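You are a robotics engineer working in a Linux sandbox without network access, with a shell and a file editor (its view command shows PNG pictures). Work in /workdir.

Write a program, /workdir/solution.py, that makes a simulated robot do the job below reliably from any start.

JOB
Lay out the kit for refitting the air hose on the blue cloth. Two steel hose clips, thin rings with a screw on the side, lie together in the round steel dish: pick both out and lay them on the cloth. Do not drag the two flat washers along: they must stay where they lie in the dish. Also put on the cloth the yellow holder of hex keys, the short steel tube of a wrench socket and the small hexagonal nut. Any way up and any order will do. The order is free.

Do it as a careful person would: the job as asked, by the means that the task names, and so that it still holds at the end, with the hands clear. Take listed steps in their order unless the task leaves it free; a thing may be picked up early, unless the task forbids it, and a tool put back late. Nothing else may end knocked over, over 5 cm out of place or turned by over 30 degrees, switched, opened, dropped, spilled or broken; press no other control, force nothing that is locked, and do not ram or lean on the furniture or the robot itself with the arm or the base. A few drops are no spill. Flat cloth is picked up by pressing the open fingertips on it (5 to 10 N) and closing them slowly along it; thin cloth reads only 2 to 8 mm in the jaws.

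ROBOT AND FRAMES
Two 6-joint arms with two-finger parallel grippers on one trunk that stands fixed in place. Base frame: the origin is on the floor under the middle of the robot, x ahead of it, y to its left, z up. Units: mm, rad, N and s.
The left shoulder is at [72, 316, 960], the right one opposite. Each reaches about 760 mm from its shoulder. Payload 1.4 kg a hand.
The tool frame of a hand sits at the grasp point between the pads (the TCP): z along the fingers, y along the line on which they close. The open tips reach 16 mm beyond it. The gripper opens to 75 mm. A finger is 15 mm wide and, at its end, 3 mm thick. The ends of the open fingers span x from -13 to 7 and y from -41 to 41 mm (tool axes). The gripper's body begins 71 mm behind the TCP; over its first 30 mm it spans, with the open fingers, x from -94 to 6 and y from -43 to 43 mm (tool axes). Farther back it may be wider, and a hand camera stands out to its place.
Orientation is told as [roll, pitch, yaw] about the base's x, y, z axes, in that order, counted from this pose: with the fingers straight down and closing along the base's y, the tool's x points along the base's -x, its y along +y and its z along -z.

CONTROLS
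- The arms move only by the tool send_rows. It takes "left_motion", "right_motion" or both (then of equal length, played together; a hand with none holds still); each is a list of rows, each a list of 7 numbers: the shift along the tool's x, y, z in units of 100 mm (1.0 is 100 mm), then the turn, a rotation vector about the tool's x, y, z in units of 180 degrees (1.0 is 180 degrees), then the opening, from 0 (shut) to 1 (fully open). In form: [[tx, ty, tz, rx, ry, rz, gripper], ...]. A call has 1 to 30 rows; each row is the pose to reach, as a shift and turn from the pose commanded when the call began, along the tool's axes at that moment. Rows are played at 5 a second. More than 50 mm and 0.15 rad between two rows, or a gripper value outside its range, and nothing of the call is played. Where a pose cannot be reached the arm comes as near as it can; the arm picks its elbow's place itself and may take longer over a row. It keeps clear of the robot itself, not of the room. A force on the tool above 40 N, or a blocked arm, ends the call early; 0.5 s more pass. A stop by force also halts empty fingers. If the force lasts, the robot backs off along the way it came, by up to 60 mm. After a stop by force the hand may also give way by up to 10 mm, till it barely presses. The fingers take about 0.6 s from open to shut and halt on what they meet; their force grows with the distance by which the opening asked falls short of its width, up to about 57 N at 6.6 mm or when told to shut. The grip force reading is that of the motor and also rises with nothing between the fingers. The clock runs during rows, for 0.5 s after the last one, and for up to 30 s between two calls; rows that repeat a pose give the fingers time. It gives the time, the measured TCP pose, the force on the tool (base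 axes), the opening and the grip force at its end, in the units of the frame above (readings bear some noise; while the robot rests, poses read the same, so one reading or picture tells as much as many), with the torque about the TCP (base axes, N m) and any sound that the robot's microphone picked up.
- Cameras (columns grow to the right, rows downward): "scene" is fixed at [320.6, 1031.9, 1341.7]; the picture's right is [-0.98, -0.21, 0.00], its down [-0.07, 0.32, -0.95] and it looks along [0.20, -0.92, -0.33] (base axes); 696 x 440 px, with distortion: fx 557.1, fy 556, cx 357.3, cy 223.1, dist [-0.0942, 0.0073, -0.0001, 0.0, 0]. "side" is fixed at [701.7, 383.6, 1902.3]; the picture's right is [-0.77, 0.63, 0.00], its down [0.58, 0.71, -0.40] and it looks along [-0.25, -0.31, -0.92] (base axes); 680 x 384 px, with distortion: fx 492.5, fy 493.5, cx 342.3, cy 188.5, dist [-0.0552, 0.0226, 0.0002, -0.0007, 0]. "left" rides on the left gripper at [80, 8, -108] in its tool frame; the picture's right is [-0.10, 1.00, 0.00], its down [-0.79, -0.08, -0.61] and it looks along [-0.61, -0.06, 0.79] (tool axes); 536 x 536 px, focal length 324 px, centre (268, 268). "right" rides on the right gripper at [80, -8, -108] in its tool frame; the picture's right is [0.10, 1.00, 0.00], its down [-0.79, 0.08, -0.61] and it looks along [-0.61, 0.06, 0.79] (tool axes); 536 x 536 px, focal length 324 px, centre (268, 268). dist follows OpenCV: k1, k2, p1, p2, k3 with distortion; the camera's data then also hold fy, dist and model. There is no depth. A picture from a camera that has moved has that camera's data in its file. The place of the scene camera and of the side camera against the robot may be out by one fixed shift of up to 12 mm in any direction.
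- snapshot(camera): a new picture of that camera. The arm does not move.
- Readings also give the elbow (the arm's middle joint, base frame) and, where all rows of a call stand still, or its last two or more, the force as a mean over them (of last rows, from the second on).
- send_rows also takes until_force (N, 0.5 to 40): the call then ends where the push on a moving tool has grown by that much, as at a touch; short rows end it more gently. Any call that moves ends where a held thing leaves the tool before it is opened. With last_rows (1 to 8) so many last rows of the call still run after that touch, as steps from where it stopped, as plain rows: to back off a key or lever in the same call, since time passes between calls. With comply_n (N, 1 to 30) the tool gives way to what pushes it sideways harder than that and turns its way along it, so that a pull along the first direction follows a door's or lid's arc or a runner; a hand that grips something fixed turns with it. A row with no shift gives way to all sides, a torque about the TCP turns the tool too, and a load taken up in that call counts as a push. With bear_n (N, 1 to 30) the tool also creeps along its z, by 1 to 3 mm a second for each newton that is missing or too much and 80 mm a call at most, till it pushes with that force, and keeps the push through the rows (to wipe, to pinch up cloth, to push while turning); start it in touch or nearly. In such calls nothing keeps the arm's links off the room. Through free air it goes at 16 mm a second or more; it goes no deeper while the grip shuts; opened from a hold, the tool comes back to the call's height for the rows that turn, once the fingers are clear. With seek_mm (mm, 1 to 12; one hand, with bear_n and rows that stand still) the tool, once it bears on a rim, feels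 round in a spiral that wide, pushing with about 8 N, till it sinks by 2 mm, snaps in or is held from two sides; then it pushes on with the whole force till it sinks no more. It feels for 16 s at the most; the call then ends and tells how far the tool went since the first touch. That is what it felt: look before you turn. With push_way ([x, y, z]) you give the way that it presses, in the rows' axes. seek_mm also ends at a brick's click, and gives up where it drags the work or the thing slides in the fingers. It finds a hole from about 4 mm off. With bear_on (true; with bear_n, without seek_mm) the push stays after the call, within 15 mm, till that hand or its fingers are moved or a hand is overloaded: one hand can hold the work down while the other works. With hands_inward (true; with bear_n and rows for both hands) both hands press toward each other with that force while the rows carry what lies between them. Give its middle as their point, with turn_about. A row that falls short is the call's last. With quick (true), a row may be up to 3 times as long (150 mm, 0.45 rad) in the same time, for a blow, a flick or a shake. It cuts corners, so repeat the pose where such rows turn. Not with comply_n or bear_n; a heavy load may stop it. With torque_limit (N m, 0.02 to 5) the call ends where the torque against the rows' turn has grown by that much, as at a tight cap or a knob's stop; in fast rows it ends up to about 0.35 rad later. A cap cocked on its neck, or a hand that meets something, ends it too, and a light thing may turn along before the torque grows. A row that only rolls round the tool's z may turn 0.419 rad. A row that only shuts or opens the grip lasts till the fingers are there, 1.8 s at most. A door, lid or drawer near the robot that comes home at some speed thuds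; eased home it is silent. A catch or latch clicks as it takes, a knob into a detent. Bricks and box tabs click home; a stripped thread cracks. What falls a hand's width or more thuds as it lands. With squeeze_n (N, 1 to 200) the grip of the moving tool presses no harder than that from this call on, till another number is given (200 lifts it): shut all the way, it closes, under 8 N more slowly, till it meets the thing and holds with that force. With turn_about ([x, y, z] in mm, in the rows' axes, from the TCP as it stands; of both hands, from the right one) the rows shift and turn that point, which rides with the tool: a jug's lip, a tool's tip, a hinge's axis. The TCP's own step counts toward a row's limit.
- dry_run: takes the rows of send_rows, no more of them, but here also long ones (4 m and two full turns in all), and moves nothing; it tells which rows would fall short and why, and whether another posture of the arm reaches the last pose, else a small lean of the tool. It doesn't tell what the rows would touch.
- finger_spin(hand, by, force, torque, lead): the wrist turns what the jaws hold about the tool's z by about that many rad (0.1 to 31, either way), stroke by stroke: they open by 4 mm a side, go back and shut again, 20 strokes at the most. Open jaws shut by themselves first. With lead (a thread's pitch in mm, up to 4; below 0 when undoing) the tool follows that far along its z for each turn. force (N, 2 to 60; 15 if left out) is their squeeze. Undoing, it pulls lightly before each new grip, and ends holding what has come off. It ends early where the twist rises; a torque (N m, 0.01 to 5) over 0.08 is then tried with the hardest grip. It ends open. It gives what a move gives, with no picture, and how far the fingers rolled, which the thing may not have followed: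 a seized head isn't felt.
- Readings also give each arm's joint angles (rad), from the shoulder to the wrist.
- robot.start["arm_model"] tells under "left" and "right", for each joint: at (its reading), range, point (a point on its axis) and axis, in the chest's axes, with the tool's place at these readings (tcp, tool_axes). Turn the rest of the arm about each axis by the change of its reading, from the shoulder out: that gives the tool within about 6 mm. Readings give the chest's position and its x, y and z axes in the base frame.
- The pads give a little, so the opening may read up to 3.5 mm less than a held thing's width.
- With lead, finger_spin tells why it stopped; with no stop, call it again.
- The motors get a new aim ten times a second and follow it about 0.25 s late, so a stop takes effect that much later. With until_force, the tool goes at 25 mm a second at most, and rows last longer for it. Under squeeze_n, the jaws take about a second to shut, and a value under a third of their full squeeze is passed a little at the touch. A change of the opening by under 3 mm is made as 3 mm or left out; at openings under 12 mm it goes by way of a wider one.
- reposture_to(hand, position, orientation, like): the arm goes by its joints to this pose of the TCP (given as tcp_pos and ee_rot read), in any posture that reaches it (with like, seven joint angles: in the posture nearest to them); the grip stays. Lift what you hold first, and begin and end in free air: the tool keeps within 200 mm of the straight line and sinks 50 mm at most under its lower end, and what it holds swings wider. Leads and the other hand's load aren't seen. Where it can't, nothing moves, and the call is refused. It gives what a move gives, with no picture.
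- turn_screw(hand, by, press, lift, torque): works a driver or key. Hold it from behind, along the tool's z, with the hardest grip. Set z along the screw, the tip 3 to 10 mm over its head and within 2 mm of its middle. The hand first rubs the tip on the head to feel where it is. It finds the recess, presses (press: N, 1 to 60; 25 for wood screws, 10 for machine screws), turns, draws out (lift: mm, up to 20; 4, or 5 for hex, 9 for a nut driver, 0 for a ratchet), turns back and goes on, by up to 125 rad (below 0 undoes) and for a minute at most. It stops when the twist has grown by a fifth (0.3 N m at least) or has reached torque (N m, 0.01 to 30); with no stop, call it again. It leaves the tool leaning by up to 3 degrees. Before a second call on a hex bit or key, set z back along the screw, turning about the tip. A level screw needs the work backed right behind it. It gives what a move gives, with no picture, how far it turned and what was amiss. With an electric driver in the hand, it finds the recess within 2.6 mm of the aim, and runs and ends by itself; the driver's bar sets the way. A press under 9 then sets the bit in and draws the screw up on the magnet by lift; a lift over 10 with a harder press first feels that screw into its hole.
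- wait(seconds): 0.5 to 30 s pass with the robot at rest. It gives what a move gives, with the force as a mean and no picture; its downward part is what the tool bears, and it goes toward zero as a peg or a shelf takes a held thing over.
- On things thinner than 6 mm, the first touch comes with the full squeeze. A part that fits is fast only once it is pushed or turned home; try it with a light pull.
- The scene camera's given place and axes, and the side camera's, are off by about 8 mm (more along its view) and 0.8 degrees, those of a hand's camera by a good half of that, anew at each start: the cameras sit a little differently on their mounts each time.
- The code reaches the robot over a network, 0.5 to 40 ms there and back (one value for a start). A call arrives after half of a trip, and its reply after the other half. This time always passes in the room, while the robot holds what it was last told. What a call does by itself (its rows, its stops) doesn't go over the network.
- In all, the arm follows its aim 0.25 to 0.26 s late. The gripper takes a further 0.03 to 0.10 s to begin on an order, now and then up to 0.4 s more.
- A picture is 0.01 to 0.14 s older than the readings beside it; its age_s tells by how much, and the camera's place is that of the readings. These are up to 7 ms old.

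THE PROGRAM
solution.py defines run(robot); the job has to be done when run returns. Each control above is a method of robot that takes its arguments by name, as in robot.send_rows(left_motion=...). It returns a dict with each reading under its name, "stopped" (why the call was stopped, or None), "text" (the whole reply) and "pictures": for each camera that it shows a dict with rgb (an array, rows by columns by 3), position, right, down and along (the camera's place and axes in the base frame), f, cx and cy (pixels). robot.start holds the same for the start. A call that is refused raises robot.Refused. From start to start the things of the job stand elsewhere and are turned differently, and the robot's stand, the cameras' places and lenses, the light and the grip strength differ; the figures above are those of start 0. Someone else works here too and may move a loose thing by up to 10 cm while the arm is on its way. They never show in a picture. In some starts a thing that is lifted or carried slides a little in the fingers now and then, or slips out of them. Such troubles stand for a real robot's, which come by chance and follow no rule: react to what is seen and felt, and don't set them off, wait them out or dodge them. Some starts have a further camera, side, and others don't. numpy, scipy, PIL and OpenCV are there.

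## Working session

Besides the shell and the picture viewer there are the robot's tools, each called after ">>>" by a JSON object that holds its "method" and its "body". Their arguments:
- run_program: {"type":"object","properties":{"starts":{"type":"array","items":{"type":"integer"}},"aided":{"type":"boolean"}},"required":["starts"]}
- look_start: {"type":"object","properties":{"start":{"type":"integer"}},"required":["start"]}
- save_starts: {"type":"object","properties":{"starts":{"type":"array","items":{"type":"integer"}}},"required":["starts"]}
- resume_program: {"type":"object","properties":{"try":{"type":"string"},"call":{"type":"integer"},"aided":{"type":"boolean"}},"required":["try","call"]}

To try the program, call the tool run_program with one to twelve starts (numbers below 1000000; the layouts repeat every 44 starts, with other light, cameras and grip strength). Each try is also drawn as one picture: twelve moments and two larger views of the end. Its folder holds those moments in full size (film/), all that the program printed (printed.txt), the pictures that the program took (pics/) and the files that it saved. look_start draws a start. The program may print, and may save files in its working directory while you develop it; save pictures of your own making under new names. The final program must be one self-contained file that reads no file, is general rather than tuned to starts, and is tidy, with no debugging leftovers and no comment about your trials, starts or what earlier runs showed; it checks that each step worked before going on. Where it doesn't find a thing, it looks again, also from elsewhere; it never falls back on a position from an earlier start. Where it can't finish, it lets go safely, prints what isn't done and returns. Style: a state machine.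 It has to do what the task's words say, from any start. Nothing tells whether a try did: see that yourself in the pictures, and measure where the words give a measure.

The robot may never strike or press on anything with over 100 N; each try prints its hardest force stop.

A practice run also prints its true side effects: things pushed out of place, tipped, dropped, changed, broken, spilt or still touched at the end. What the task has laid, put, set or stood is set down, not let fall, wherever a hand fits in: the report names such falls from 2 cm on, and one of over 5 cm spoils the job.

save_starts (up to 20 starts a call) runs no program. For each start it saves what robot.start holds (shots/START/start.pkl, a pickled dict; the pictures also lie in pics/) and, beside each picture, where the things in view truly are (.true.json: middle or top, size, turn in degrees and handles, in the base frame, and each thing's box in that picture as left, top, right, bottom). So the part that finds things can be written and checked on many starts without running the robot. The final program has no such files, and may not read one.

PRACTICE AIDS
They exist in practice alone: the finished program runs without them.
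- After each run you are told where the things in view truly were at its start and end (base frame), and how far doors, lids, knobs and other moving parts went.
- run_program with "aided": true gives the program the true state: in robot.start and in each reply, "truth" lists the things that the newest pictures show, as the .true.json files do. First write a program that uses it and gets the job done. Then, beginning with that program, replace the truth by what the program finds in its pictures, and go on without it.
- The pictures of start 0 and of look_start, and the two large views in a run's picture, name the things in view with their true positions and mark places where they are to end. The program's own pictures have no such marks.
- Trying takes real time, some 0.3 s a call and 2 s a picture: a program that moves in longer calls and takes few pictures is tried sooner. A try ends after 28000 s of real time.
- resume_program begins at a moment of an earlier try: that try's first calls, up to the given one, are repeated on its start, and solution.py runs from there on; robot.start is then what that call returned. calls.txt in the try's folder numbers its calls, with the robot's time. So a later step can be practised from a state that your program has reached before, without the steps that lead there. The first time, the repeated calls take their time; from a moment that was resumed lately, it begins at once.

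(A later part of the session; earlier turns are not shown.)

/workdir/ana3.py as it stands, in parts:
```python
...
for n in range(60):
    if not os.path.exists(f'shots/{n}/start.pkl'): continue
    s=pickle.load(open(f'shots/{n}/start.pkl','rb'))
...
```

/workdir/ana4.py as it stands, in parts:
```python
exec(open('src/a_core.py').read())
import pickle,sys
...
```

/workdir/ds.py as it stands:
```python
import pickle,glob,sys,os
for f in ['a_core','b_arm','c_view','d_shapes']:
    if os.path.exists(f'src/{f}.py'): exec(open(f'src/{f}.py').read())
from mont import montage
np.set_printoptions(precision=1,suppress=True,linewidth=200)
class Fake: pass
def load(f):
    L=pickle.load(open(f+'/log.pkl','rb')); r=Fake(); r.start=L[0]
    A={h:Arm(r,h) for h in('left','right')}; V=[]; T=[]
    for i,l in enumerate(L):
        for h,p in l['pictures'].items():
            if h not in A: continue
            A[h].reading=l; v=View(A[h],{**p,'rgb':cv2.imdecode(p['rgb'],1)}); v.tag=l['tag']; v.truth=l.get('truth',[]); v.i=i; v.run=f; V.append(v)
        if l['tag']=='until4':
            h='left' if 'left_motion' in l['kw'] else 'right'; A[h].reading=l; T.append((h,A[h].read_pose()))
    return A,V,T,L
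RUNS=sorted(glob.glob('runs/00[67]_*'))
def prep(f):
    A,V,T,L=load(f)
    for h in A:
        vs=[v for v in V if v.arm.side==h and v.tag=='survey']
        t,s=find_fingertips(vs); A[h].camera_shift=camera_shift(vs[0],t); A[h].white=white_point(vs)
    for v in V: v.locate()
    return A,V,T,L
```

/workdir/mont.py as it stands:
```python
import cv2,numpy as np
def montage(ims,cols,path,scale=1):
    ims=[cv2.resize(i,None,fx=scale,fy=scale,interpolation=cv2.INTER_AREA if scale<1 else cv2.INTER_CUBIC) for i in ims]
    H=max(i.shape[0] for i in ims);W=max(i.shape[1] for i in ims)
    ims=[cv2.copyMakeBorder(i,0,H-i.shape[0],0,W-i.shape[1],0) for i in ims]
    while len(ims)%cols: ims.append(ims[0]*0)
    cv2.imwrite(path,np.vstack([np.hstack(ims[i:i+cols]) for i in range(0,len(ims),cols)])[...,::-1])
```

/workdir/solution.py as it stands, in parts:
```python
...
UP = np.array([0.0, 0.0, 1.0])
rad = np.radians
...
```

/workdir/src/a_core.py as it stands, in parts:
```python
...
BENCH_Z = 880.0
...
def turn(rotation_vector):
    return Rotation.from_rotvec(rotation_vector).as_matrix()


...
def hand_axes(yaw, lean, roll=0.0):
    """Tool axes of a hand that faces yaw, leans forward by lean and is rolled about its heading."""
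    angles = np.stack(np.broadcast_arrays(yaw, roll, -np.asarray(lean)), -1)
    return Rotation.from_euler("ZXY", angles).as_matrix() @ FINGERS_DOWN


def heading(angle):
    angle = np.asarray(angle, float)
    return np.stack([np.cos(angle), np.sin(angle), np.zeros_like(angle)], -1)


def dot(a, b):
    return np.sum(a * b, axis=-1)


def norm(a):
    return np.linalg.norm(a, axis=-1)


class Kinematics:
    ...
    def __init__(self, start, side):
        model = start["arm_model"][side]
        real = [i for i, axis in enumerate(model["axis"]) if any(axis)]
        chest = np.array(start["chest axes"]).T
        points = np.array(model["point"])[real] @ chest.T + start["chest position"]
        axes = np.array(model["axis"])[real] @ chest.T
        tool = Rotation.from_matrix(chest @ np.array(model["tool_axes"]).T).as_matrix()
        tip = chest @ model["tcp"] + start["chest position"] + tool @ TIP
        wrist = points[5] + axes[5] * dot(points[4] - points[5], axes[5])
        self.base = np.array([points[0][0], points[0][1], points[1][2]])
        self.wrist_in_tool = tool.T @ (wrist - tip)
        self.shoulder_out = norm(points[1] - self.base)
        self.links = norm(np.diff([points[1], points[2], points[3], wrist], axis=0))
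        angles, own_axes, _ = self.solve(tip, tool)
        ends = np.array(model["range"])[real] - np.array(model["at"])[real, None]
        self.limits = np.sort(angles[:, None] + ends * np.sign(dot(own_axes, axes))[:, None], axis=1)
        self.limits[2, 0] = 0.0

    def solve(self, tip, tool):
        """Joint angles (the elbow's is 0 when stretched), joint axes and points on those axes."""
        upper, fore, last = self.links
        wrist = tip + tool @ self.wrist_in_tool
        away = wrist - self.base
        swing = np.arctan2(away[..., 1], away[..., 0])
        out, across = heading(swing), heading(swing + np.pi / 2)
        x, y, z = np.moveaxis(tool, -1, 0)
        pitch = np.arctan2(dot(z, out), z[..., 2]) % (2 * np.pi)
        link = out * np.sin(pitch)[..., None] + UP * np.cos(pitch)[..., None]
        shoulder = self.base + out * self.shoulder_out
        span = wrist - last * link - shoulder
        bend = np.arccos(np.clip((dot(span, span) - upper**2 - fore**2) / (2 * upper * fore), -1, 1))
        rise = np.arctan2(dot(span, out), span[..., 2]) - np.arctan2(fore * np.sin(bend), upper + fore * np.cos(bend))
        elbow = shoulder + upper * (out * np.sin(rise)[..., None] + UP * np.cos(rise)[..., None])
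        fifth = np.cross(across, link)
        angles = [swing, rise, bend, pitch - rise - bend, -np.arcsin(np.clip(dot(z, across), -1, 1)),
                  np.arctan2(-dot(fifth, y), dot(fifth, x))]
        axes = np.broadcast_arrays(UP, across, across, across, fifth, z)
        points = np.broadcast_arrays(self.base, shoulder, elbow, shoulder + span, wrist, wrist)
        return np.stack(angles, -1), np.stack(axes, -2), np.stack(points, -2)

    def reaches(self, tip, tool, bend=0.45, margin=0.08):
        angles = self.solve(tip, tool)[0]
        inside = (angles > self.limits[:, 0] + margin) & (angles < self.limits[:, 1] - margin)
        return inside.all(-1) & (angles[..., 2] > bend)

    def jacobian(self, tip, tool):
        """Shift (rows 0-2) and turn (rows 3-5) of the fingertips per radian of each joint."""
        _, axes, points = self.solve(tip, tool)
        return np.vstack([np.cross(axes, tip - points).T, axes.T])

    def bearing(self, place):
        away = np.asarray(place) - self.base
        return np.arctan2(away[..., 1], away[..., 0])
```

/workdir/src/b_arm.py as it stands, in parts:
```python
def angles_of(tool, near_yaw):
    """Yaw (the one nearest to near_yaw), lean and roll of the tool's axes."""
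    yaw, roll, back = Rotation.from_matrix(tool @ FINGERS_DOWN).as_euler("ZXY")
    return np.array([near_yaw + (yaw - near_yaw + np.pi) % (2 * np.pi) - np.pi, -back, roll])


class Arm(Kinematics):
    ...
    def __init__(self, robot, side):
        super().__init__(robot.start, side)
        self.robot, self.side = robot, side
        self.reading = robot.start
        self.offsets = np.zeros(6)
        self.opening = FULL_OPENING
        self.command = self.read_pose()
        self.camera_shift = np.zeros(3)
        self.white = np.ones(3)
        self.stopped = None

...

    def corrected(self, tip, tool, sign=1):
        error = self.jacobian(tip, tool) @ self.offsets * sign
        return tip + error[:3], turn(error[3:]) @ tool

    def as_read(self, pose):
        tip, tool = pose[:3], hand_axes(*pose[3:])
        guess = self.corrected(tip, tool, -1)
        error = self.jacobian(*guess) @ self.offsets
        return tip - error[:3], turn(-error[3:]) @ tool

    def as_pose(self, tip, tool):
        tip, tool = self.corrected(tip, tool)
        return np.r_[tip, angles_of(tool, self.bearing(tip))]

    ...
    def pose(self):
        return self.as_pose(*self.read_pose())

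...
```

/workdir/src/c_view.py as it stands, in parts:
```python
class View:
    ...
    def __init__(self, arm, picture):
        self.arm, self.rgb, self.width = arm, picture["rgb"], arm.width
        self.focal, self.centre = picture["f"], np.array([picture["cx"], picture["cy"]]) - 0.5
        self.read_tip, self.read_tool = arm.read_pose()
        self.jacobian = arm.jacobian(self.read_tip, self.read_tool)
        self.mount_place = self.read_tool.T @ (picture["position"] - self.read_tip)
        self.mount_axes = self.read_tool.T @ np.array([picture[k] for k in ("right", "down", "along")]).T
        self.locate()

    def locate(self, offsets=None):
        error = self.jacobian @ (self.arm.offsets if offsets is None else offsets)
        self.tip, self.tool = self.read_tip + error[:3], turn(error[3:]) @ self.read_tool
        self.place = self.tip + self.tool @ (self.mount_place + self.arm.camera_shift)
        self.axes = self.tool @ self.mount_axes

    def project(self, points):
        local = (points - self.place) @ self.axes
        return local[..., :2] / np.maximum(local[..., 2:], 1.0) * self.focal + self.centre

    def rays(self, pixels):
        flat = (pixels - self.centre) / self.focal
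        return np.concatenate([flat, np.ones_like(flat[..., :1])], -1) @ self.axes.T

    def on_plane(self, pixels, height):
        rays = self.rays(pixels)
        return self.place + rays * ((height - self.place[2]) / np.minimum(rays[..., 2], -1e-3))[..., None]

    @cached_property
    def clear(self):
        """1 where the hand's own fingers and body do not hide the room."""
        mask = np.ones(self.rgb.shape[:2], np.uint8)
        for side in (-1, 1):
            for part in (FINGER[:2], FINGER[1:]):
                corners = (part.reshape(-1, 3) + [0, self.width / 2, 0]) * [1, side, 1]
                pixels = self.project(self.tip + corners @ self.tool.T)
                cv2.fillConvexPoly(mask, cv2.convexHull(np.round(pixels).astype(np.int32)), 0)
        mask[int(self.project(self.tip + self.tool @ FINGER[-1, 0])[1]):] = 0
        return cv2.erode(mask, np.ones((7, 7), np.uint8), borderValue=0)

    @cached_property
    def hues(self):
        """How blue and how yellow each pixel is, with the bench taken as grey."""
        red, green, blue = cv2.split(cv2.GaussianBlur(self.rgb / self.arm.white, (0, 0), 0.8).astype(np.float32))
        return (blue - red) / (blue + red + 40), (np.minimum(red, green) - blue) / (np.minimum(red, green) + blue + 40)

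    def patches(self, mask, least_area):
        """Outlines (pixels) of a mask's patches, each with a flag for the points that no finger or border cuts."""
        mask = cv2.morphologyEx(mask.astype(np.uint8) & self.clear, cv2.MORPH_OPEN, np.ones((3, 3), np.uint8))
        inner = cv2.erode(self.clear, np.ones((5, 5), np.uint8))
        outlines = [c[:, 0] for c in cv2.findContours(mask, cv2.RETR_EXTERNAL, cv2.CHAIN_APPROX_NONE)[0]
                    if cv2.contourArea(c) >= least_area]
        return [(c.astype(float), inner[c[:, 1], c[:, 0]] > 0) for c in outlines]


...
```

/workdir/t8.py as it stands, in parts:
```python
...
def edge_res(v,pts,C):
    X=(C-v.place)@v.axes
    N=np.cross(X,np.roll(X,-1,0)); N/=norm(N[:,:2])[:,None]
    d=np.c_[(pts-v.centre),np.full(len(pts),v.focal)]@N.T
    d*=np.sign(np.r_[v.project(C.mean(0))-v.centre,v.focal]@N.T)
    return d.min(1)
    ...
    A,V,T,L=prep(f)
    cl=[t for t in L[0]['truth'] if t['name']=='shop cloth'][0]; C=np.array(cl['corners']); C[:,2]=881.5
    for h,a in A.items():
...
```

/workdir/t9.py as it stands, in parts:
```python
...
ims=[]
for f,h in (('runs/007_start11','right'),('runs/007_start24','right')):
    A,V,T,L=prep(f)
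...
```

View /workdir/mine/m.png

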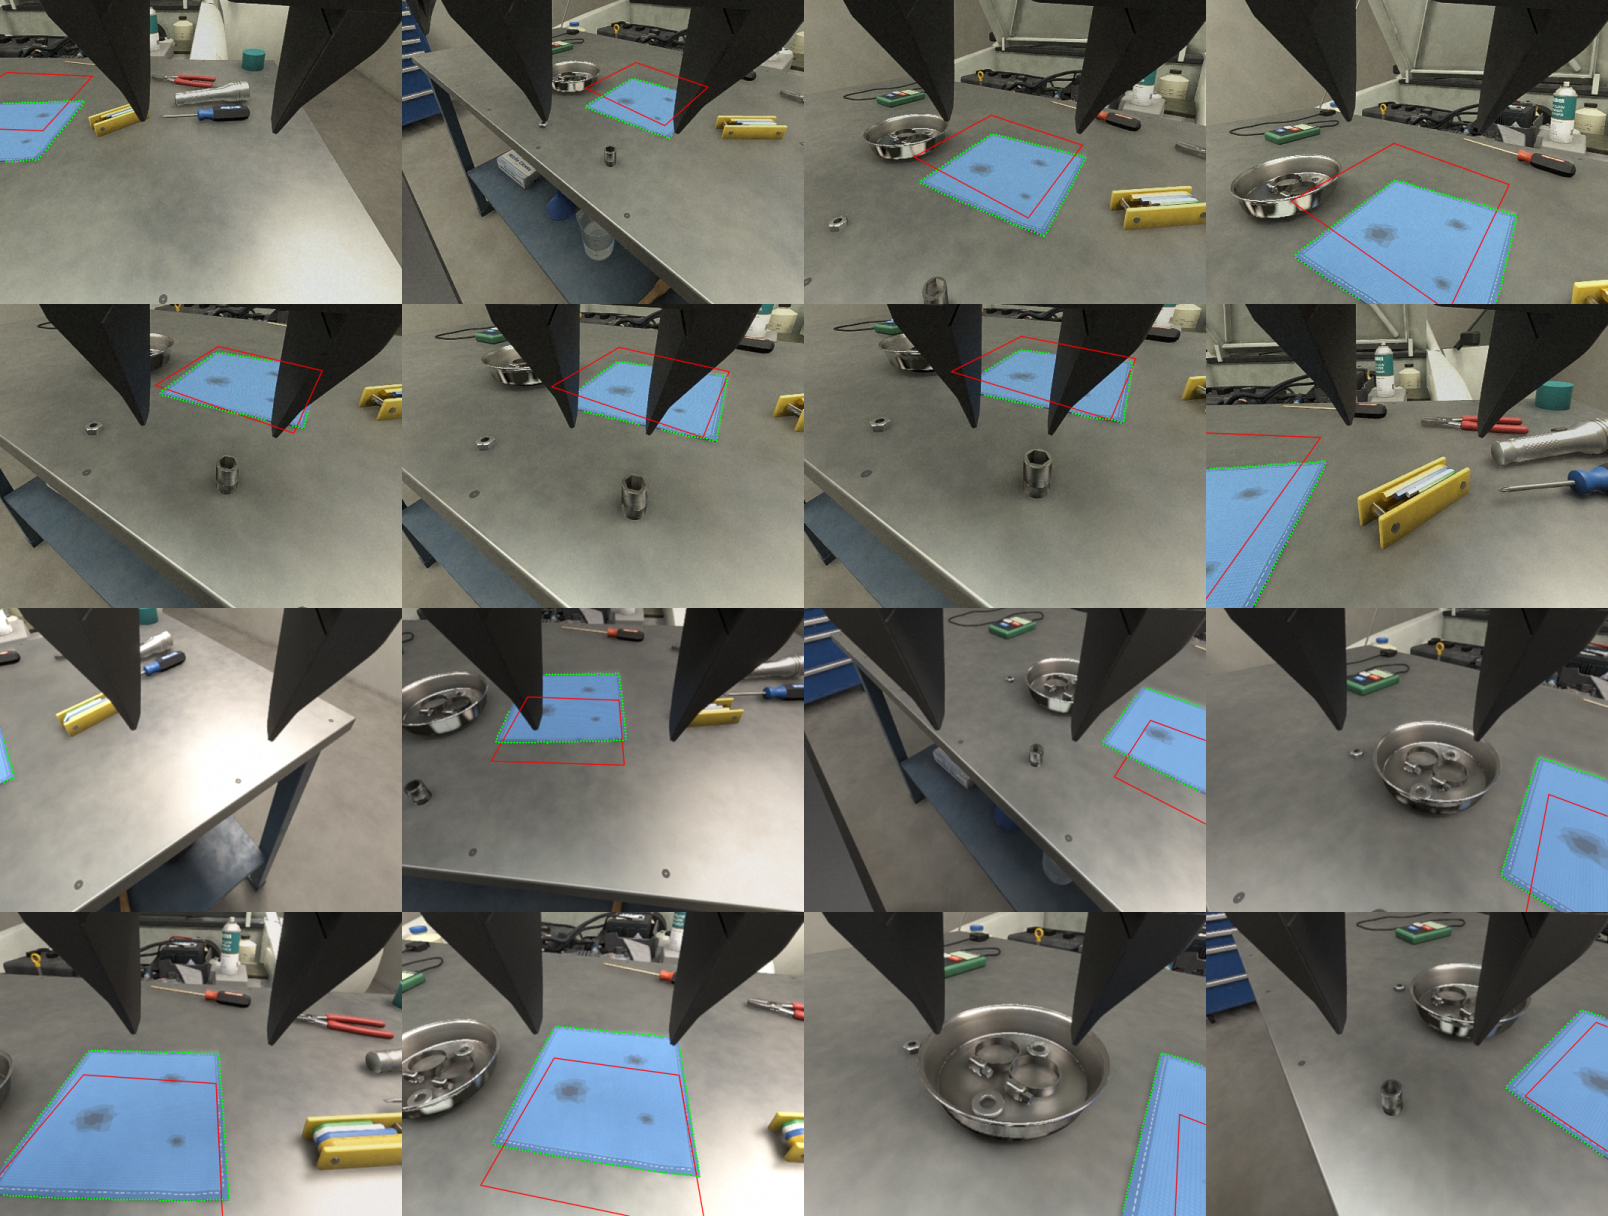

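```bash
cd /workdir; cat > t10.py <<'E'
from ds import *
exec(open('t8.py').read().split('ALL=')[0])
for f,h in (('runs/007_start11','right'),('runs/007_start24','right'),('runs/007_start24','left'),('runs/006_start2','left'),('runs/007_start12','left')):
    A,V,T,L=prep(f); a=A[h]; print(f,h)
    cl=[t for t in L[0]['truth'] if t['name']=='shop cloth'][0]; C=np.array(cl['corners']); C[:,2]=881.5; C=C.mean(0)+(C-C.mean(0))*1.005
    for v in V:
        if v.arm.side!=h: continue
        pts=[c[ok] for c,ok in v.patches(v.hues[0]>0.12,2500) if norm(np.median(v.on_plane(c,881),0)[:2]-C.mean(0)[:2])<170]
        if not pts: continue
        p=np.vstack(pts)[::4]; sig=rad([.5,.5,.5,5,5,5])
        def res(x):
            v.locate(x*sig); return np.r_[(edge_res(v,p,C)+0.5)/3,x]
        best=None
        for s in range(6):
            x0=np.random.randn(6)*[0,0,0,.7,.7,.7]*(s>0)
            r=least_squares(res,x0,loss='soft_l1')
            if best is None or r.cost<best.cost: best=r
        r=best; sd=np.sqrt(np.diag(np.linalg.inv(r.jac.T@r.jac)))*np.degrees(sig)
        q=np.degrees(a.solve(v.read_tip,v.read_tool)[0])
        print('%-8s'%v.tag[:8],'%.1f'%(3*np.median(np.abs(r.fun[:-6]))),np.degrees(r.x*sig),sd[3:],'q',q.round(), 'lean %.0f'%np.degrees(angles_of(v.read_tool,0)[1]))
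E
python3 t10.py
```

```text
runs/007_start11 right
survey   0.7 [-0.4 -1.3 -0.  -2.7 -1.3  3.6] [1.3 0.8 1. ] q [ 2.  0. 69. 91. -0. -0.] lean 19
survey   0.6 [ 0.1 -0.9 -0.  -2.8 -2.   4.2] [1.3 0.5 1. ] q [42. -0. 69. 91. -0. -0.] lean 20
survey   0.5 [ 0.9 -2.3  0.  -0.6 -0.6  5.1] [0.5 0.7 0.6] q [35. 25. 47. 78. -0.  0.] lean 31
cloth    0.4 [ 0.4 -3.  -0.2 -2.2 -0.6  4.5] [0.4 0.7 0.5] q [36. 44. 21. 79.  0.  1.] lean 36
socket   0.3 [ 2.2  0.2  0.6 -2.4  0.8  7. ] [1.4 0.8 1.3] q [45. 32. 49. 81.  4. 13.] lean 19
socket   0.6 [ 1.8 -1.9  0.2 -0.6 -0.4  7.1] [0.7 0.8 0.7] q [45. 36. 47. 78.  4. 12.] lean 20
socket   0.8 [ 1.5 -2.   0.5 -0.6 -1.   7.1] [1.  1.  0.8] q [45. 35. 53. 72.  4. 12.] lean 20
hex key  0.3 [-0.1  0.  -0.  -3.6 -1.6  4.3] [1.  0.9 0.5] q [23. 46. 29. 75. 12. 19.] lean 33
hex key  0.5 [-0.2  0.1  0.  -2.9 -1.7  4.1] [1.  1.1 0.6] q [22. 52. 24. 67. 13. 18.] lean 39
hex key  0.4 [-0.2  0.2  0.1 -2.  -1.8  3.6] [1.1 1.2 0.8] q [22. 50. 34. 59. 13. 18.] lean 39
runs/007_start24 right
survey   0.9 [-0.1  2.7 -0.3  3.  -0.9  2.7] [0.6 0.5 0.7] q [ 2. -1. 70. 91.  0.  1.] lean 20
survey   0.6 [-2.2  3.4  0.1  3.3  0.1 -1.1] [1.3 1.8 1.9] q [43. -0. 69. 91.  0.  1.] lean 20
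survey   0.3 [-2.   2.9  0.2  2.7 -0.9 -1.7] [0.7 1.9 0.4] q [36. 24. 48. 76.  1. -0.] lean 32
survey   0.8 [-1.8  5.5 -6.4  7.2 -3.   0.2] [1.2 0.9 0.4] q [ 3. 25. 46. 77.  0. -0.] lean 33
cloth    1.1 [-2.4  2.6 -0.8  4.2 -3.3 -0.7] [0.8 1.1 0.6] q [11. 32. 29. 92.  0.  0.] lean 26
hose cli 0.3 [-0.1  0.   0.   9.5  0.5  0.3] [0.9 1.  0.4] q [33. 47. 22. 78. -2. -4.] lean 33
socket   0.4 [-1.   6.  -0.2 -6.   3.4  0.2] [1.4 1.4 0.8] q [ 34.  16.  69.  75.  -6. -16.] lean 20
socket   0.2 [-0.3  0.3 -0.   5.1  2.4  0.6] [1.1 1.  0.7] q [ 35.  20.  69.  71.  -6. -15.] lean 21
socket   0.2 [-0.2  0.   0.1  5.3  2.9  1. ] [1.1 0.9 0.6] q [ 35.  20.  74.  65.  -5. -15.] lean 21
hex key  0.6 [ 0.6  3.9  0.2  4.9 -1.5  3.1] [0.6 1.  0.6] q [-17.  45.  24.  87. -10. -24.] lean 25
hex key  0.4 [ 0.6  1.7  0.2  3.4 -0.2  3.9] [0.8 0.9 0.6] q [-16.  48.  27.  80. -10. -22.] lean 27
hex key  0.4 [-0.2  0.3  0.1  3.1 -0.7  3.5] [0.8 0.9 0.8] q [-16.  47.  35.  73. -10. -22.] lean 27
runs/007_start24 left
survey   1.2 [-0.  -2.  -0.1  0.8  1.2  0.2] [1.4 0.6 1.1] q [-42.   0.  69.  91.   0.  -0.] lean 20
survey   0.6 [ 0.1 -2.  -0.1  1.6  0.5  1.5] [0.8 0.6 0.7] q [-35.  24.  48.  76.   0.   0.] lean 32
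cloth    0.5 [-0.3 -0.8 -0.   0.3 -0.3  1.6] [0.4 0.5 0.3] q [-43.  43.  30.  61.  -0.  -1.] lean 45
hose cli 1.1 [ 0.8 -1.9 -0.1  2.5  1.3  1.3] [0.7 0.6 0.6] q [-32.  43.  28.  79.  -7. -13.] lean 31
hose cli 2.3 [ 2.1 -0.7 -0.2  1.5  3.3  0.7] [1.4 0.7 0.7] q [-31.  51.  20.  77.  -8. -13.] lean 33
hose cli 4.4 [  4.5   1.3   0.5   3.3   7.8 -12. ] [2.  2.  2.3] q [-31.  49.  35.  64.  -8. -13.] lean 33
nut      2.9 [ 0.  -0.   0.   2.2 -0.1 -5.1] [1.1 0.9 1.4] q [-24.  41.  33.  87.  -6. -15.] lean 20
nut      1.2 [ 0.   3.4  0.4 -8.5 -2.2  3.7] [2.2 1.1 1.2] q [-24.  44.  32.  83.  -6. -15.] lean 21
socket   1.4 [-0.5 -1.1 -0.2  0.   0.3 -2.2] [1.4 1.2 1.2] q [-46.  41.  32.  89.   9.  25.] lean 21
socket   1.5 [ 0.4 -2.5 -0.1  1.9  2.3 -1.7] [1.2 0.8 1. ] q [-47.  47.  26.  89.   9.  25.] lean 20
socket   2.2 [-0.1 -0.1  0.5 -3.4  2.8 -4.7] [1.4 0.9 1.2] q [-47.  47.  34.  82.   9.  25.] lean 19
runs/006_start2 left
survey   0.8 [ 0.2 -0.7 -0.1  4.6  1.2 -6.2] [1.1 0.5 0.9] q [-42.   0.  69.  91.   0.  -0.] lean 20
survey   0.8 [ 1.6 -0.4 -0.1  4.6  1.7 -3.5] [0.8 1.1 1.1] q [-35.  24.  47.  76.  -0.   0.] lean 32
cloth    0.5 [ 1.7  0.4  0.1  3.3  1.9 -2.5] [0.5 0.5 0.3] q [-43.  42.  32.  60.  -0.  -0.] lean 46
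hose cli 1.7 [ 3.7 -0.   0.   5.6  5.7 -5.5] [0.8 0.9 0.8] q [-33.  44.  26.  81.  -9. -16.] lean 30
hose cli 2.6 [ 4.5 -0.8 -0.2  6.2  6.2 -2. ] [1.6 0.9 0.9] q [-32.  50.  22.  74. -10. -15.] lean 35
hose cli 4.1 [  0.3   0.3   0.2   9.2  -6.4 -21.1] [1.3 1.3 1.3] q [-32.  48.  38.  62. -10. -15.] lean 34
runs/007_start12 left
survey   0.3 [-0.   0.2  0.   1.3  0.8  4.3] [0.6 0.4 0.7] q [-2. -0. 70. 91.  0. -0.] lean 20
survey   0.5 [0.3 0.7 0.  0.7 0.8 6. ] [0.7 0.9 0.6] q [-35.  25.  47.  76.   0.   0.] lean 32
cloth    0.5 [ 0.4  0.4 -0.   0.9  1.   5.2] [0.3 0.5 0.4] q [-20.  30.  36.  84.  -0.  -0.] lean 30
hose cli 0.6 [0.2 0.6 0.2 1.  1.  3.7] [0.5 0.6 0.4] q [ 3. 38. 33. 89.  2.  8.] lean 21
hose cli 1.1 [ 0.5 -0.3 -0.1  2.4  0.4  4.2] [0.9 0.5 0.4] q [ 3. 42. 32. 85.  3.  8.] lean 22
hose cli 3.4 [-0.1 -0.1 -0.1  3.3 -3.6 -1.7] [0.9 0.9 0.9] q [ 3. 42. 43. 75.  3.  8.] lean 21
nut      0.6 [ 0.2  1.3 -0.3  0.2  0.6  5.1] [1.  0.6 0.9] q [-17.   8.  79.  73.   3.   7.] lean 20
nut      0.5 [-0.1  1.2 -0.7  0.9  0.   4.7] [1.7 0.6 0.7] q [-17.   8.  86.  62.   3.   7.] lean 25
nut      0.6 [ 0.1 -0.  -0.9  2.8 -0.5  5.5] [1.5 0.8 1.6] q [-17.   9.  94.  52.   3.   7.] lean 25
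socket   0.5 [ 0.6  0.5 -0.2  0.9  0.9  6. ] [0.4 0.4 0.3] q [-33.  28.  52.  80.  -4. -11.] lean 20
socket   0.5 [ 0.8  0.2 -0.1  0.9  1.5  6.7] [0.4 0.3 0.3] q [-33.  38.  42.  83.  -4. -11.] lean 18
socket   0.5 [ 1.   0.  -0.2  1.4  1.8  7.2] [1.1 0.4 0.4] q [-33.  38.  47.  78.  -4. -11.] lean 17
```

```bash
cd /workdir; cat > t11.py <<'E'
from ds import *
exec(open('t8.py').read().split('ALL=')[0])
print({k for n in range(60) if os.path.exists(f'shots/{n}/start.pkl') for h in('left','right') for k in pickle.load(open(f'shots/{n}/start.pkl','rb'))['pictures'][h]})
for f in RUNS:
    A,V,T,L=prep(f)
    cl=[t for t in L[0]['truth'] if t['name']=='shop cloth'][0]; C=np.array(cl['corners']); C[:,2]=881.5;C=C.mean(0)+(C-C.mean(0))*1.005
    for h,a in A.items():
        obs=[]
        for v in V:
            if v.arm is not a: continue
            pts=[c[ok] for c,ok in v.patches(v.hues[0]>0.12,2000) if norm(np.median(v.on_plane(c,881),0)[:2]-C.mean(0)[:2])<170]
            if pts:
                pts=np.vstack(pts); obs.append((v,pts[::16])); v.J0=v.jacobian
        line=f[5:]+' '+h+' '+str(len(obs))
        for mode in range(4):
            for v,p in obs:
                R=v.read_tool; Z=np.zeros((3,3)); I=np.eye(3); B=turn(UP*a.bearing(v.read_tip))
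                Jj=v.J0*rad([1,1,1,3,3,3]); Jt=np.block([[B*5,Z],[Z,R*rad(3)]])
                Jr=Jj.copy(); Jr[:3]=0; Jr=np.c_[Jr,np.r_[B*5,Z]]
                v.jacobian=[Jj,Jt,Jr,np.c_[Jj,Jt]][mode]
            n=v.jacobian.shape[1]
            def res(x):
                r=[]
                for v,p in obs:
                    v.locate(x); r.append(edge_res(v,p,C)+0.5)
                return np.r_[np.concatenate(r)/1.5,x*2]
            r=least_squares(res,np.zeros(n),loss='soft_l1',f_scale=3)
            r=least_squares(res,r.x,loss='cauchy')
            line+=' | %.2f'%(np.median(np.abs(r.fun[:-n]))*1.5)
            if mode==1: keep=r.x*[5,5,5,3,3,3]
        print(line,keep)
E
python3 t11.py
```

```text
{'f', 'along', 'cx', 'right', 'rgb', 'down', 'position', 'cy', 'age_s'}
006_start0 left 14 | 0.70 | 0.73 | 0.70 | 0.55 [-3.4  0.1  1.1  0.7  1.2 -0.1]
006_start0 right 7 | 1.06 | 1.14 | 1.00 | 0.92 [-2.7  2.2  0.5  1.9  0.3  2.5]
006_start2 left 6 | 1.30 | 1.35 | 1.32 | 0.85 [ -9.4   9.2 -19.5   1.4   2.4  -3.3]
006_start2 right 13 | 1.38 | 1.34 | 0.95 | 0.81 [-4.7 -0.7  0.9 -1.3  3.1 -0.4]
006_start4 left 13 | 2.55 | 1.36 | 1.05 | 0.87 [  6.2 -10.4  -0.2  -0.6  -4.7   0.6]
006_start4 right 11 | 0.90 | 0.71 | 0.60 | 0.60 [-0.7  0.1  3.   1.4 -0.8  1.5]
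007_start11 left 14 | 0.86 | 1.18 | 0.86 | 0.74 [-4.5  0.2  0.6  1.   1.   1.2]
007_start11 right 10 | 2.95 | 1.98 | 1.42 | 2.26 [ 7.5 14.2  1.2 -1.1 -4.6  4.8]
007_start12 left 12 | 1.11 | 0.90 | 0.63 | 0.55 [-3.   4.4  1.8  0.7  2.4  4.8]
007_start12 right 8 | 1.02 | 0.95 | 0.97 | 0.78 [-3.2 -2.5  0.5  0.6  0.4  3.4]
007_start24 left 11 | 1.61 | 1.27 | 0.94 | 0.93 [-2.4 -1.   4.6  0.2 -1.5  1.9]
007_start24 right 13 | 5.40 | 5.36 | 5.69 | 1.79 [-20.4 -10.3   2.2  -1.8   6.9   2.6]
007_start25 left 13 | 1.07 | 1.05 | 0.93 | 0.75 [ 2.8 -1.9 -3.   1.2 -1.3  0.5]
007_start25 right 11 | 0.86 | 1.26 | 0.87 | 0.68 [-3.4 -2.2  4.3  1.4  1.6 -3.4]
007_start3 left 9 | 0.90 | 0.98 | 0.76 | 0.66 [ 3.7 -1.8  1.9  0.1 -1.5 -0.2]
007_start3 right 14 | 1.30 | 0.98 | 0.74 | 0.65 [ 3.6  3.6  2.2  1.8 -2.  -0.9]
007_start30 left 14 | 1.46 | 1.71 | 1.24 | 0.76 [ 9.5 -2.  -1.2 -3.  -3.1  2.9]
007_start30 right 10 | 1.22 | 1.38 | 1.21 | 0.77 [-0.5 -2.4 -3.7  0.6  0.2 -3.9]
007_start39 left 14 | 0.71 | 1.09 | 0.82 | 0.65 [-0.2 -0.4  4.2 -0.9  0.1 -3.1]
007_start39 right 6 | 0.54 | 0.68 | 0.61 | 0.50 [-3.5 -2.2 -2.2  0.5  1.3  0.7]
007_start5 left 11 | 0.95 | 1.01 | 0.80 | 0.65 [-2.5 -3.8 -0.9  1.1  0.8  0.9]
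007_start5 right 4 | 0.68 | 0.66 | 0.64 | 0.67 [-1.6 -0.1 -2.1  0.8 -0.1  2.1]
007_start7 left 14 | 1.32 | 1.73 | 0.67 | 0.71 [-3.8  2.  -2.7 -0.2 -2.3 -3.4]
007_start7 right 8 | 1.06 | 1.17 | 0.81 | 0.53 [-0.3 -1.7  0.2 -2.1 -1.3 -1.4]
007_start8 left 4 | 0.87 | 0.73 | 0.66 | 0.39 [-21.2   6.1  -1.6  -0.5   2.2  -2.2]
007_start8 right 13 | 0.93 | 1.00 | 0.72 | 0.61 [ 0.4  1.9  5.1 -0.9 -0.9  0.4]
```

```bash
cd /workdir; cp -r src src_old; python3 - <<'E'
import re
s=open('src/a_core.py').read()
a=s.index('    def solve(self'); b=s.index('    def reaches')
s=s[:a]+'''    def solve(self, tip, tool):
        """Joint angles (the elbow's is 0 when stretched) and joint axes."""
        upper, fore, last = self.links
        wrist = tip + tool @ self.wrist_in_tool
        swing = self.bearing(wrist)
        out, across = heading(swing), heading(swing + np.pi / 2)
        x, y, z = np.moveaxis(tool, -1, 0)
        pitch = np.arctan2(dot(z, out), z[..., 2]) % (2 * np.pi)
        link = out * np.sin(pitch)[..., None] + UP * np.cos(pitch)[..., None]
        span = wrist - last * link - self.base - out * self.shoulder_out
        bend = np.arccos(np.clip((dot(span, span) - upper**2 - fore**2) / (2 * upper * fore), -1, 1))
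        rise = np.arctan2(dot(span, out), span[..., 2]) - np.arctan2(fore * np.sin(bend), upper + fore * np.cos(bend))
        fifth = np.cross(across, link)
        angles = [swing, rise, bend, pitch - rise - bend, -np.arcsin(np.clip(dot(z, across), -1, 1)),
                  np.arctan2(-dot(fifth, y), dot(fifth, x))]
        return np.stack(angles, -1), np.stack(np.broadcast_arrays(UP, across, across, across, fifth, z), -2)

'''+s[b:]
a=s.index('    def jacobian'); b=s.index('    def bearing')
s=s[:a]+s[b:]
s=s.replace('angles, own_axes, _ = self.solve','angles, own_axes = self.solve')
open('src/a_core.py','w').write(s)

s=open('src/b_arm.py').read()
s=s.replace('self.offsets = np.zeros(6)','self.error = np.zeros(9)')
a=s.index('    def corrected'); b=s.index('    def as_pose')
s=s[:a]+'''    def corrected(self, tip, tool, sign=1):
        """The true pose for one as read: the error is a shift and a turn about each joint's axis."""
        return tip + sign * self.error[:3], turn(sign * self.error[3:] @ self.solve(tip, tool)[1]) @ tool

    def as_read(self, pose):
        return self.corrected(pose[:3], hand_axes(*pose[3:]), -1)

'''+s[b:]
open('src/b_arm.py','w').write(s)

s=open('src/c_view.py').read()
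s=s.replace('self.jacobian = arm.jacobian(self.read_tip, self.read_tool)','self.joint_axes = arm.solve(self.read_tip, self.read_tool)[1]')
a=s.index('    def locate'); b=s.index('        self.place =')
s=s[:a]+'''    def locate(self, error=None):
        error = self.arm.error if error is None else error
        self.tip, self.tool = self.read_tip + error[:3], turn(error[3:] @ self.joint_axes) @ self.read_tool
'''+s[b:]
s=s.replace('''    def patches(self''','''    @cached_property
    def slope(self):
        """The brightness gradient as complex numbers, in units of what counts as a clear edge."""
        grey = np.log(cv2.GaussianBlur(self.rgb.mean(2, dtype=np.float32), (0, 0), 0.8) + 30)
        slope = (cv2.Scharr(grey, -1, 1, 0) + 1j * cv2.Scharr(grey, -1, 0, 1)) / 32
        return slope / (0.01 + 2 * np.median(np.abs(slope[:250]))) * self.clear

    def edges(self, blur):
        """Per pixel: edge direction without sign (doubled angle), with sign, and whether the pixel is seen."""
        if blur not in self.blurred:
            signed = self.slope / np.sqrt(np.abs(self.slope)**2 + 1)
            field = np.dstack([signed**2, signed]).astype(np.complex64).view(np.float32)
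            self.blurred[blur] = cv2.GaussianBlur(field, (0, 0), blur)
        return self.blurred[blur]

    def patches(self''')
s=s.replace("        self.locate()\n","        self.blurred = {}\n        self.locate()\n",1)
open('src/c_view.py','w').write(s)
E
cat > src/d_cloth.py <<'E'


CLOTH_SIDE, CLOTH_TOP = 200.0, 2.0
ERROR_SIZES = np.r_[4, 4, 4, rad([0.7, 0.7, 0.7, 3, 3, 3])]


def cloth_corners(cloth):
    """Corners of the cloth at [x, y, yaw]."""
    centre = np.array([cloth[0], cloth[1], BENCH_Z + CLOTH_TOP])
    return centre + heading(cloth[2] + rad([45, 135, 225, 315])) * CLOTH_SIDE / np.sqrt(2)


def cloth_outline(view):
    """The free border (pixels) of the largest light blue patch that could be the cloth, and its bounding rectangle."""
    best, best_area = None, 5000
    for outline, free in view.patches(view.hues[0] > 0.12, 1200):
        points = view.on_plane(outline, BENCH_Z).astype(np.float32)[:, :2].copy()
        centre, size, yaw = cv2.minAreaRect(points)
        area = cv2.contourArea(points)
        if area > best_area and max(size) < 2.2 * CLOTH_SIDE and 380 < centre[0] < 900 and free.sum() > 60:
            best, best_area = (outline[free][::6], np.r_[centre, rad(yaw)], area * free.mean()**2), area
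    return best


def inside_by(view, pixels, corners):
    """How many pixels each of the pixels lies inside the picture of a convex polygon."""
    local = (corners - view.place) @ view.axes
    normals = np.cross(local, np.roll(local, -1, 0))
    normals *= (np.sign(normals @ local.mean(0)) / norm(normals[:, :2]))[:, None]
    return (np.c_[pixels - view.centre, np.full(len(pixels), view.focal)] @ normals.T).min(1)


def robust_fit(misfit, start, prior=lambda x: x, scales=(30, 6, 1.5)):
    """Least squares on misfits in pixels, which heeds the large ones less and less."""
    x = np.array(start, float)
    for scale in scales:
        def residuals(x):
            miss = misfit(x)
            return np.r_[np.sign(miss) * np.sqrt(np.log1p((miss / scale)**2)) * scale / 3, prior(x)]
        x = least_squares(residuals, x, max_nfev=25).x
    return x, np.median(np.abs(misfit(x)))


def calibrate(arms, views):
    """Fits the arms' reading errors so that all views show one flat square cloth. Returns that cloth."""
    seen = [(view, *found) for view in views if (found := cloth_outline(view))]
    if not seen:
        return None
    first = max(seen, key=lambda s: s[3])[2]

    def apply(x):
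        for k, arm in enumerate(arms):
            arm.error = x[3 + 9 * k:12 + 9 * k] * ERROR_SIZES
        return first + x[:3] * [40, 40, 0.3]

    def misfit(x):
        corners = cloth_corners(apply(x))
        for view, *_ in seen:
            view.locate()
        return np.concatenate([inside_by(view, pixels, corners) + 0.5 for view, pixels, *_ in seen])

    x, miss = robust_fit(misfit, np.zeros(3 + 9 * len(arms)))
    cloth = apply(x)
    for view in views:
        view.locate()
    calibrate.info = miss, [(v.arm.side[0], round(float(np.median(np.abs(inside_by(v, p, cloth_corners(cloth))))), 1)) for v, p, *_ in seen]
    return cloth
E
sed -i "s/'d_shapes'\]/'d_cloth','e_shapes']/" ds.py
cat > t12.py <<'E'
from ds import *
import time
for f in RUNS:
    A,V,T,L=prep(f); t=time.time()
    cl=[t for t in L[0]['truth'] if t['name']=='shop cloth'][0]
    c=calibrate(list(A.values()),[v for v in V if v.tag in('survey','cloth')])
    print(f[5:],'%.1fs'%(time.time()-t),c[:2]-cl['centre'][:2],'%.1f'%(np.degrees(c[2])%90),'%.2f'%calibrate.info[0],' '.join(a+str(b) for a,b in calibrate.info[1]),*[np.r_[a.error[:3],np.degrees([a.error[3],a.error[4:7].sum(),*a.error[7:]])] for a in A.values()])
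E
python3 t12.py
```

```text
006_start0 0.4s [2.  1.6] 6.9 0.56 l1.4 l1.1 l1.4 l0.7 l0.6 r0.4 r2.5 r0.7 r0.6 [-1.   2.3  1.4 -0.5  1.4  0.3 -0.8] [ 1.  -2.2 -2.8 -0.3 -0.3  0.9  1.8]
006_start2 0.6s [ 3.3 -9.9] 5.7 0.75 l1.7 l0.9 l1.2 r1.8 r1.0 r7.4 r0.7 r0.6 [  1.3   8.2 -14.    0.4   3.    2.6  -2.8] [-0.7 -8.8 -2.1 -0.2  2.9 -0.8 -0.7]
006_start4 0.5s [4.6 3.6] 5.9 0.57 l4.0 l0.6 l0.7 l0.6 r0.6 r0.6 r1.6 r0.6 r0.6 [-1.2 -3.5  9.7  0.2 -4.1  0.1  0.3] [ 1.2  3.5  2.1  0.3 -1.4  1.7  2.2]
007_start11 0.7s [ 4.4 -7.7] 6.2 1.21 l1.4 l0.6 l1.7 l1.7 l1.0 r1.1 r0.9 r0.8 r112.3 r20.2 [ 0.3 -5.1  2.3 -0.1  1.4  1.1  1.1] [-0.2  5.1  3.8 -0.  -4.8 -1.6  4.8]
007_start12 0.3s [ 0.7 -0.6] 6.0 0.60 l0.8 l1.1 l0.7 r0.9 r1.5 r0.6 r0.7 [-0.1  5.   0.5  0.4  2.4  1.3  5.6] [ 0.2 -4.9 -3.8 -0.9 -0.4 -0.2  2.2]
007_start24 0.6s [ 4.1 -1.6] 5.7 1.16 l2.0 l0.4 l1.0 l0.9 r6.2 r1.6 r12.6 r0.9 r7.4 [ 2.7 -0.4  2.1  0.7 -1.9  1.1  2.6] [-2.   0.5 -5.3  0.3  8.2  0.7  1.9]
007_start25 0.6s [1.1 0.9] 5.9 0.76 l1.9 l0.6 l1.2 l0.7 r1.2 r2.1 r1.2 r1.4 r0.9 [ 0.4  1.9  1.5  0.5 -1.2  1.6  1.3] [-0.4 -1.8  3.4  0.5  1.9  1.4 -3. ]
007_start3 0.4s [3.9 2.1] 6.0 0.44 l0.7 l0.5 l0.6 r0.8 r0.4 r2.6 r0.4 r0.6 [-2.2 -2.3  4.2 -0.  -1.7 -0.7 -0.4] [ 2.   2.5  5.8  0.6 -2.2  1.1 -0.7]
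007_start30 0.4s [0.6 1.5] 5.5 0.81 l1.2 l0.5 l5.4 l0.8 l0.8 r1.0 r1.2 r0.9 r1.1 [-2.4  1.   8.6 -0.4 -3.3 -2.   2.4] [ 2.5 -0.9 -6.  -0.7 -0.3 -0.4 -4.4]
007_start39 0.5s [2.5 2.6] 6.2 0.57 l0.7 l1.2 l0.8 l0.7 l0.7 r1.0 r1.8 r0.7 r1.5 r0.8 [-0.4  1.9  2.8  0.1 -0.7 -1.3 -3. ] [ 0.6 -1.7 -2.5 -0.4  1.2  0.1  0.3]
007_start5 0.5s [ 2.  -0.2] 6.6 0.72 l1.6 l0.8 l1.4 l1.3 l0.6 r0.3 r1.5 r0.7 r0.6 [ 0.1  1.9  2.1 -0.1  1.1  2.1  0.9] [-0.1 -1.8 -1.6 -0.1 -0.1  0.6  1.8]
007_start7 0.4s [2.8 1.3] 6.2 0.57 l0.7 l1.1 l0.9 l0.9 l0.5 r0.8 r1.3 r0.7 r1.2 r0.8 [-2.1  1.9 -0.8  0.1 -2.1 -1.1 -3.5] [ 2.1 -2.   0.5  0.  -1.3 -2.5 -1.8]
007_start8 0.5s [ 5.3 -1.8] 6.1 0.58 l1.4 l0.5 r0.8 r0.8 r0.5 r0.5 r0.7 [-2.9  3.3 -3.   0.1  2.3 -0.7 -1.6] [ 2.8 -3.4  5.6 -0.8 -1.2 -1.9 -0.3]
```

```bash
cd /workdir; cat > t13.py <<'E'
from ds import *
ims=[]
for f in ['runs/007_start11','runs/007_start24','runs/006_start2','runs/007_start30']:
    A,V,T,L=prep(f); vs=[v for v in V if v.tag in('survey','cloth')]
    c=calibrate(list(A.values()),vs)
    for v in vs:
        o=cloth_outline(v)
        if o and np.median(np.abs(inside_by(v,o[0],cloth_corners(c))))>3:
            im=v.rgb.copy(); cv2.polylines(im,[(v.project(cloth_corners(c))*16).astype(np.int32)],True,(255,0,0),1,cv2.LINE_AA,4)
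            for q in o[0]: cv2.circle(im,tuple(map(int,q)),1,(0,255,0),-1)
            ims.append(im[::-1,::-1])
montage(ims,4,'mine/m.png',0.75)
E
python3 t13.py
```

```text
(no output)
```

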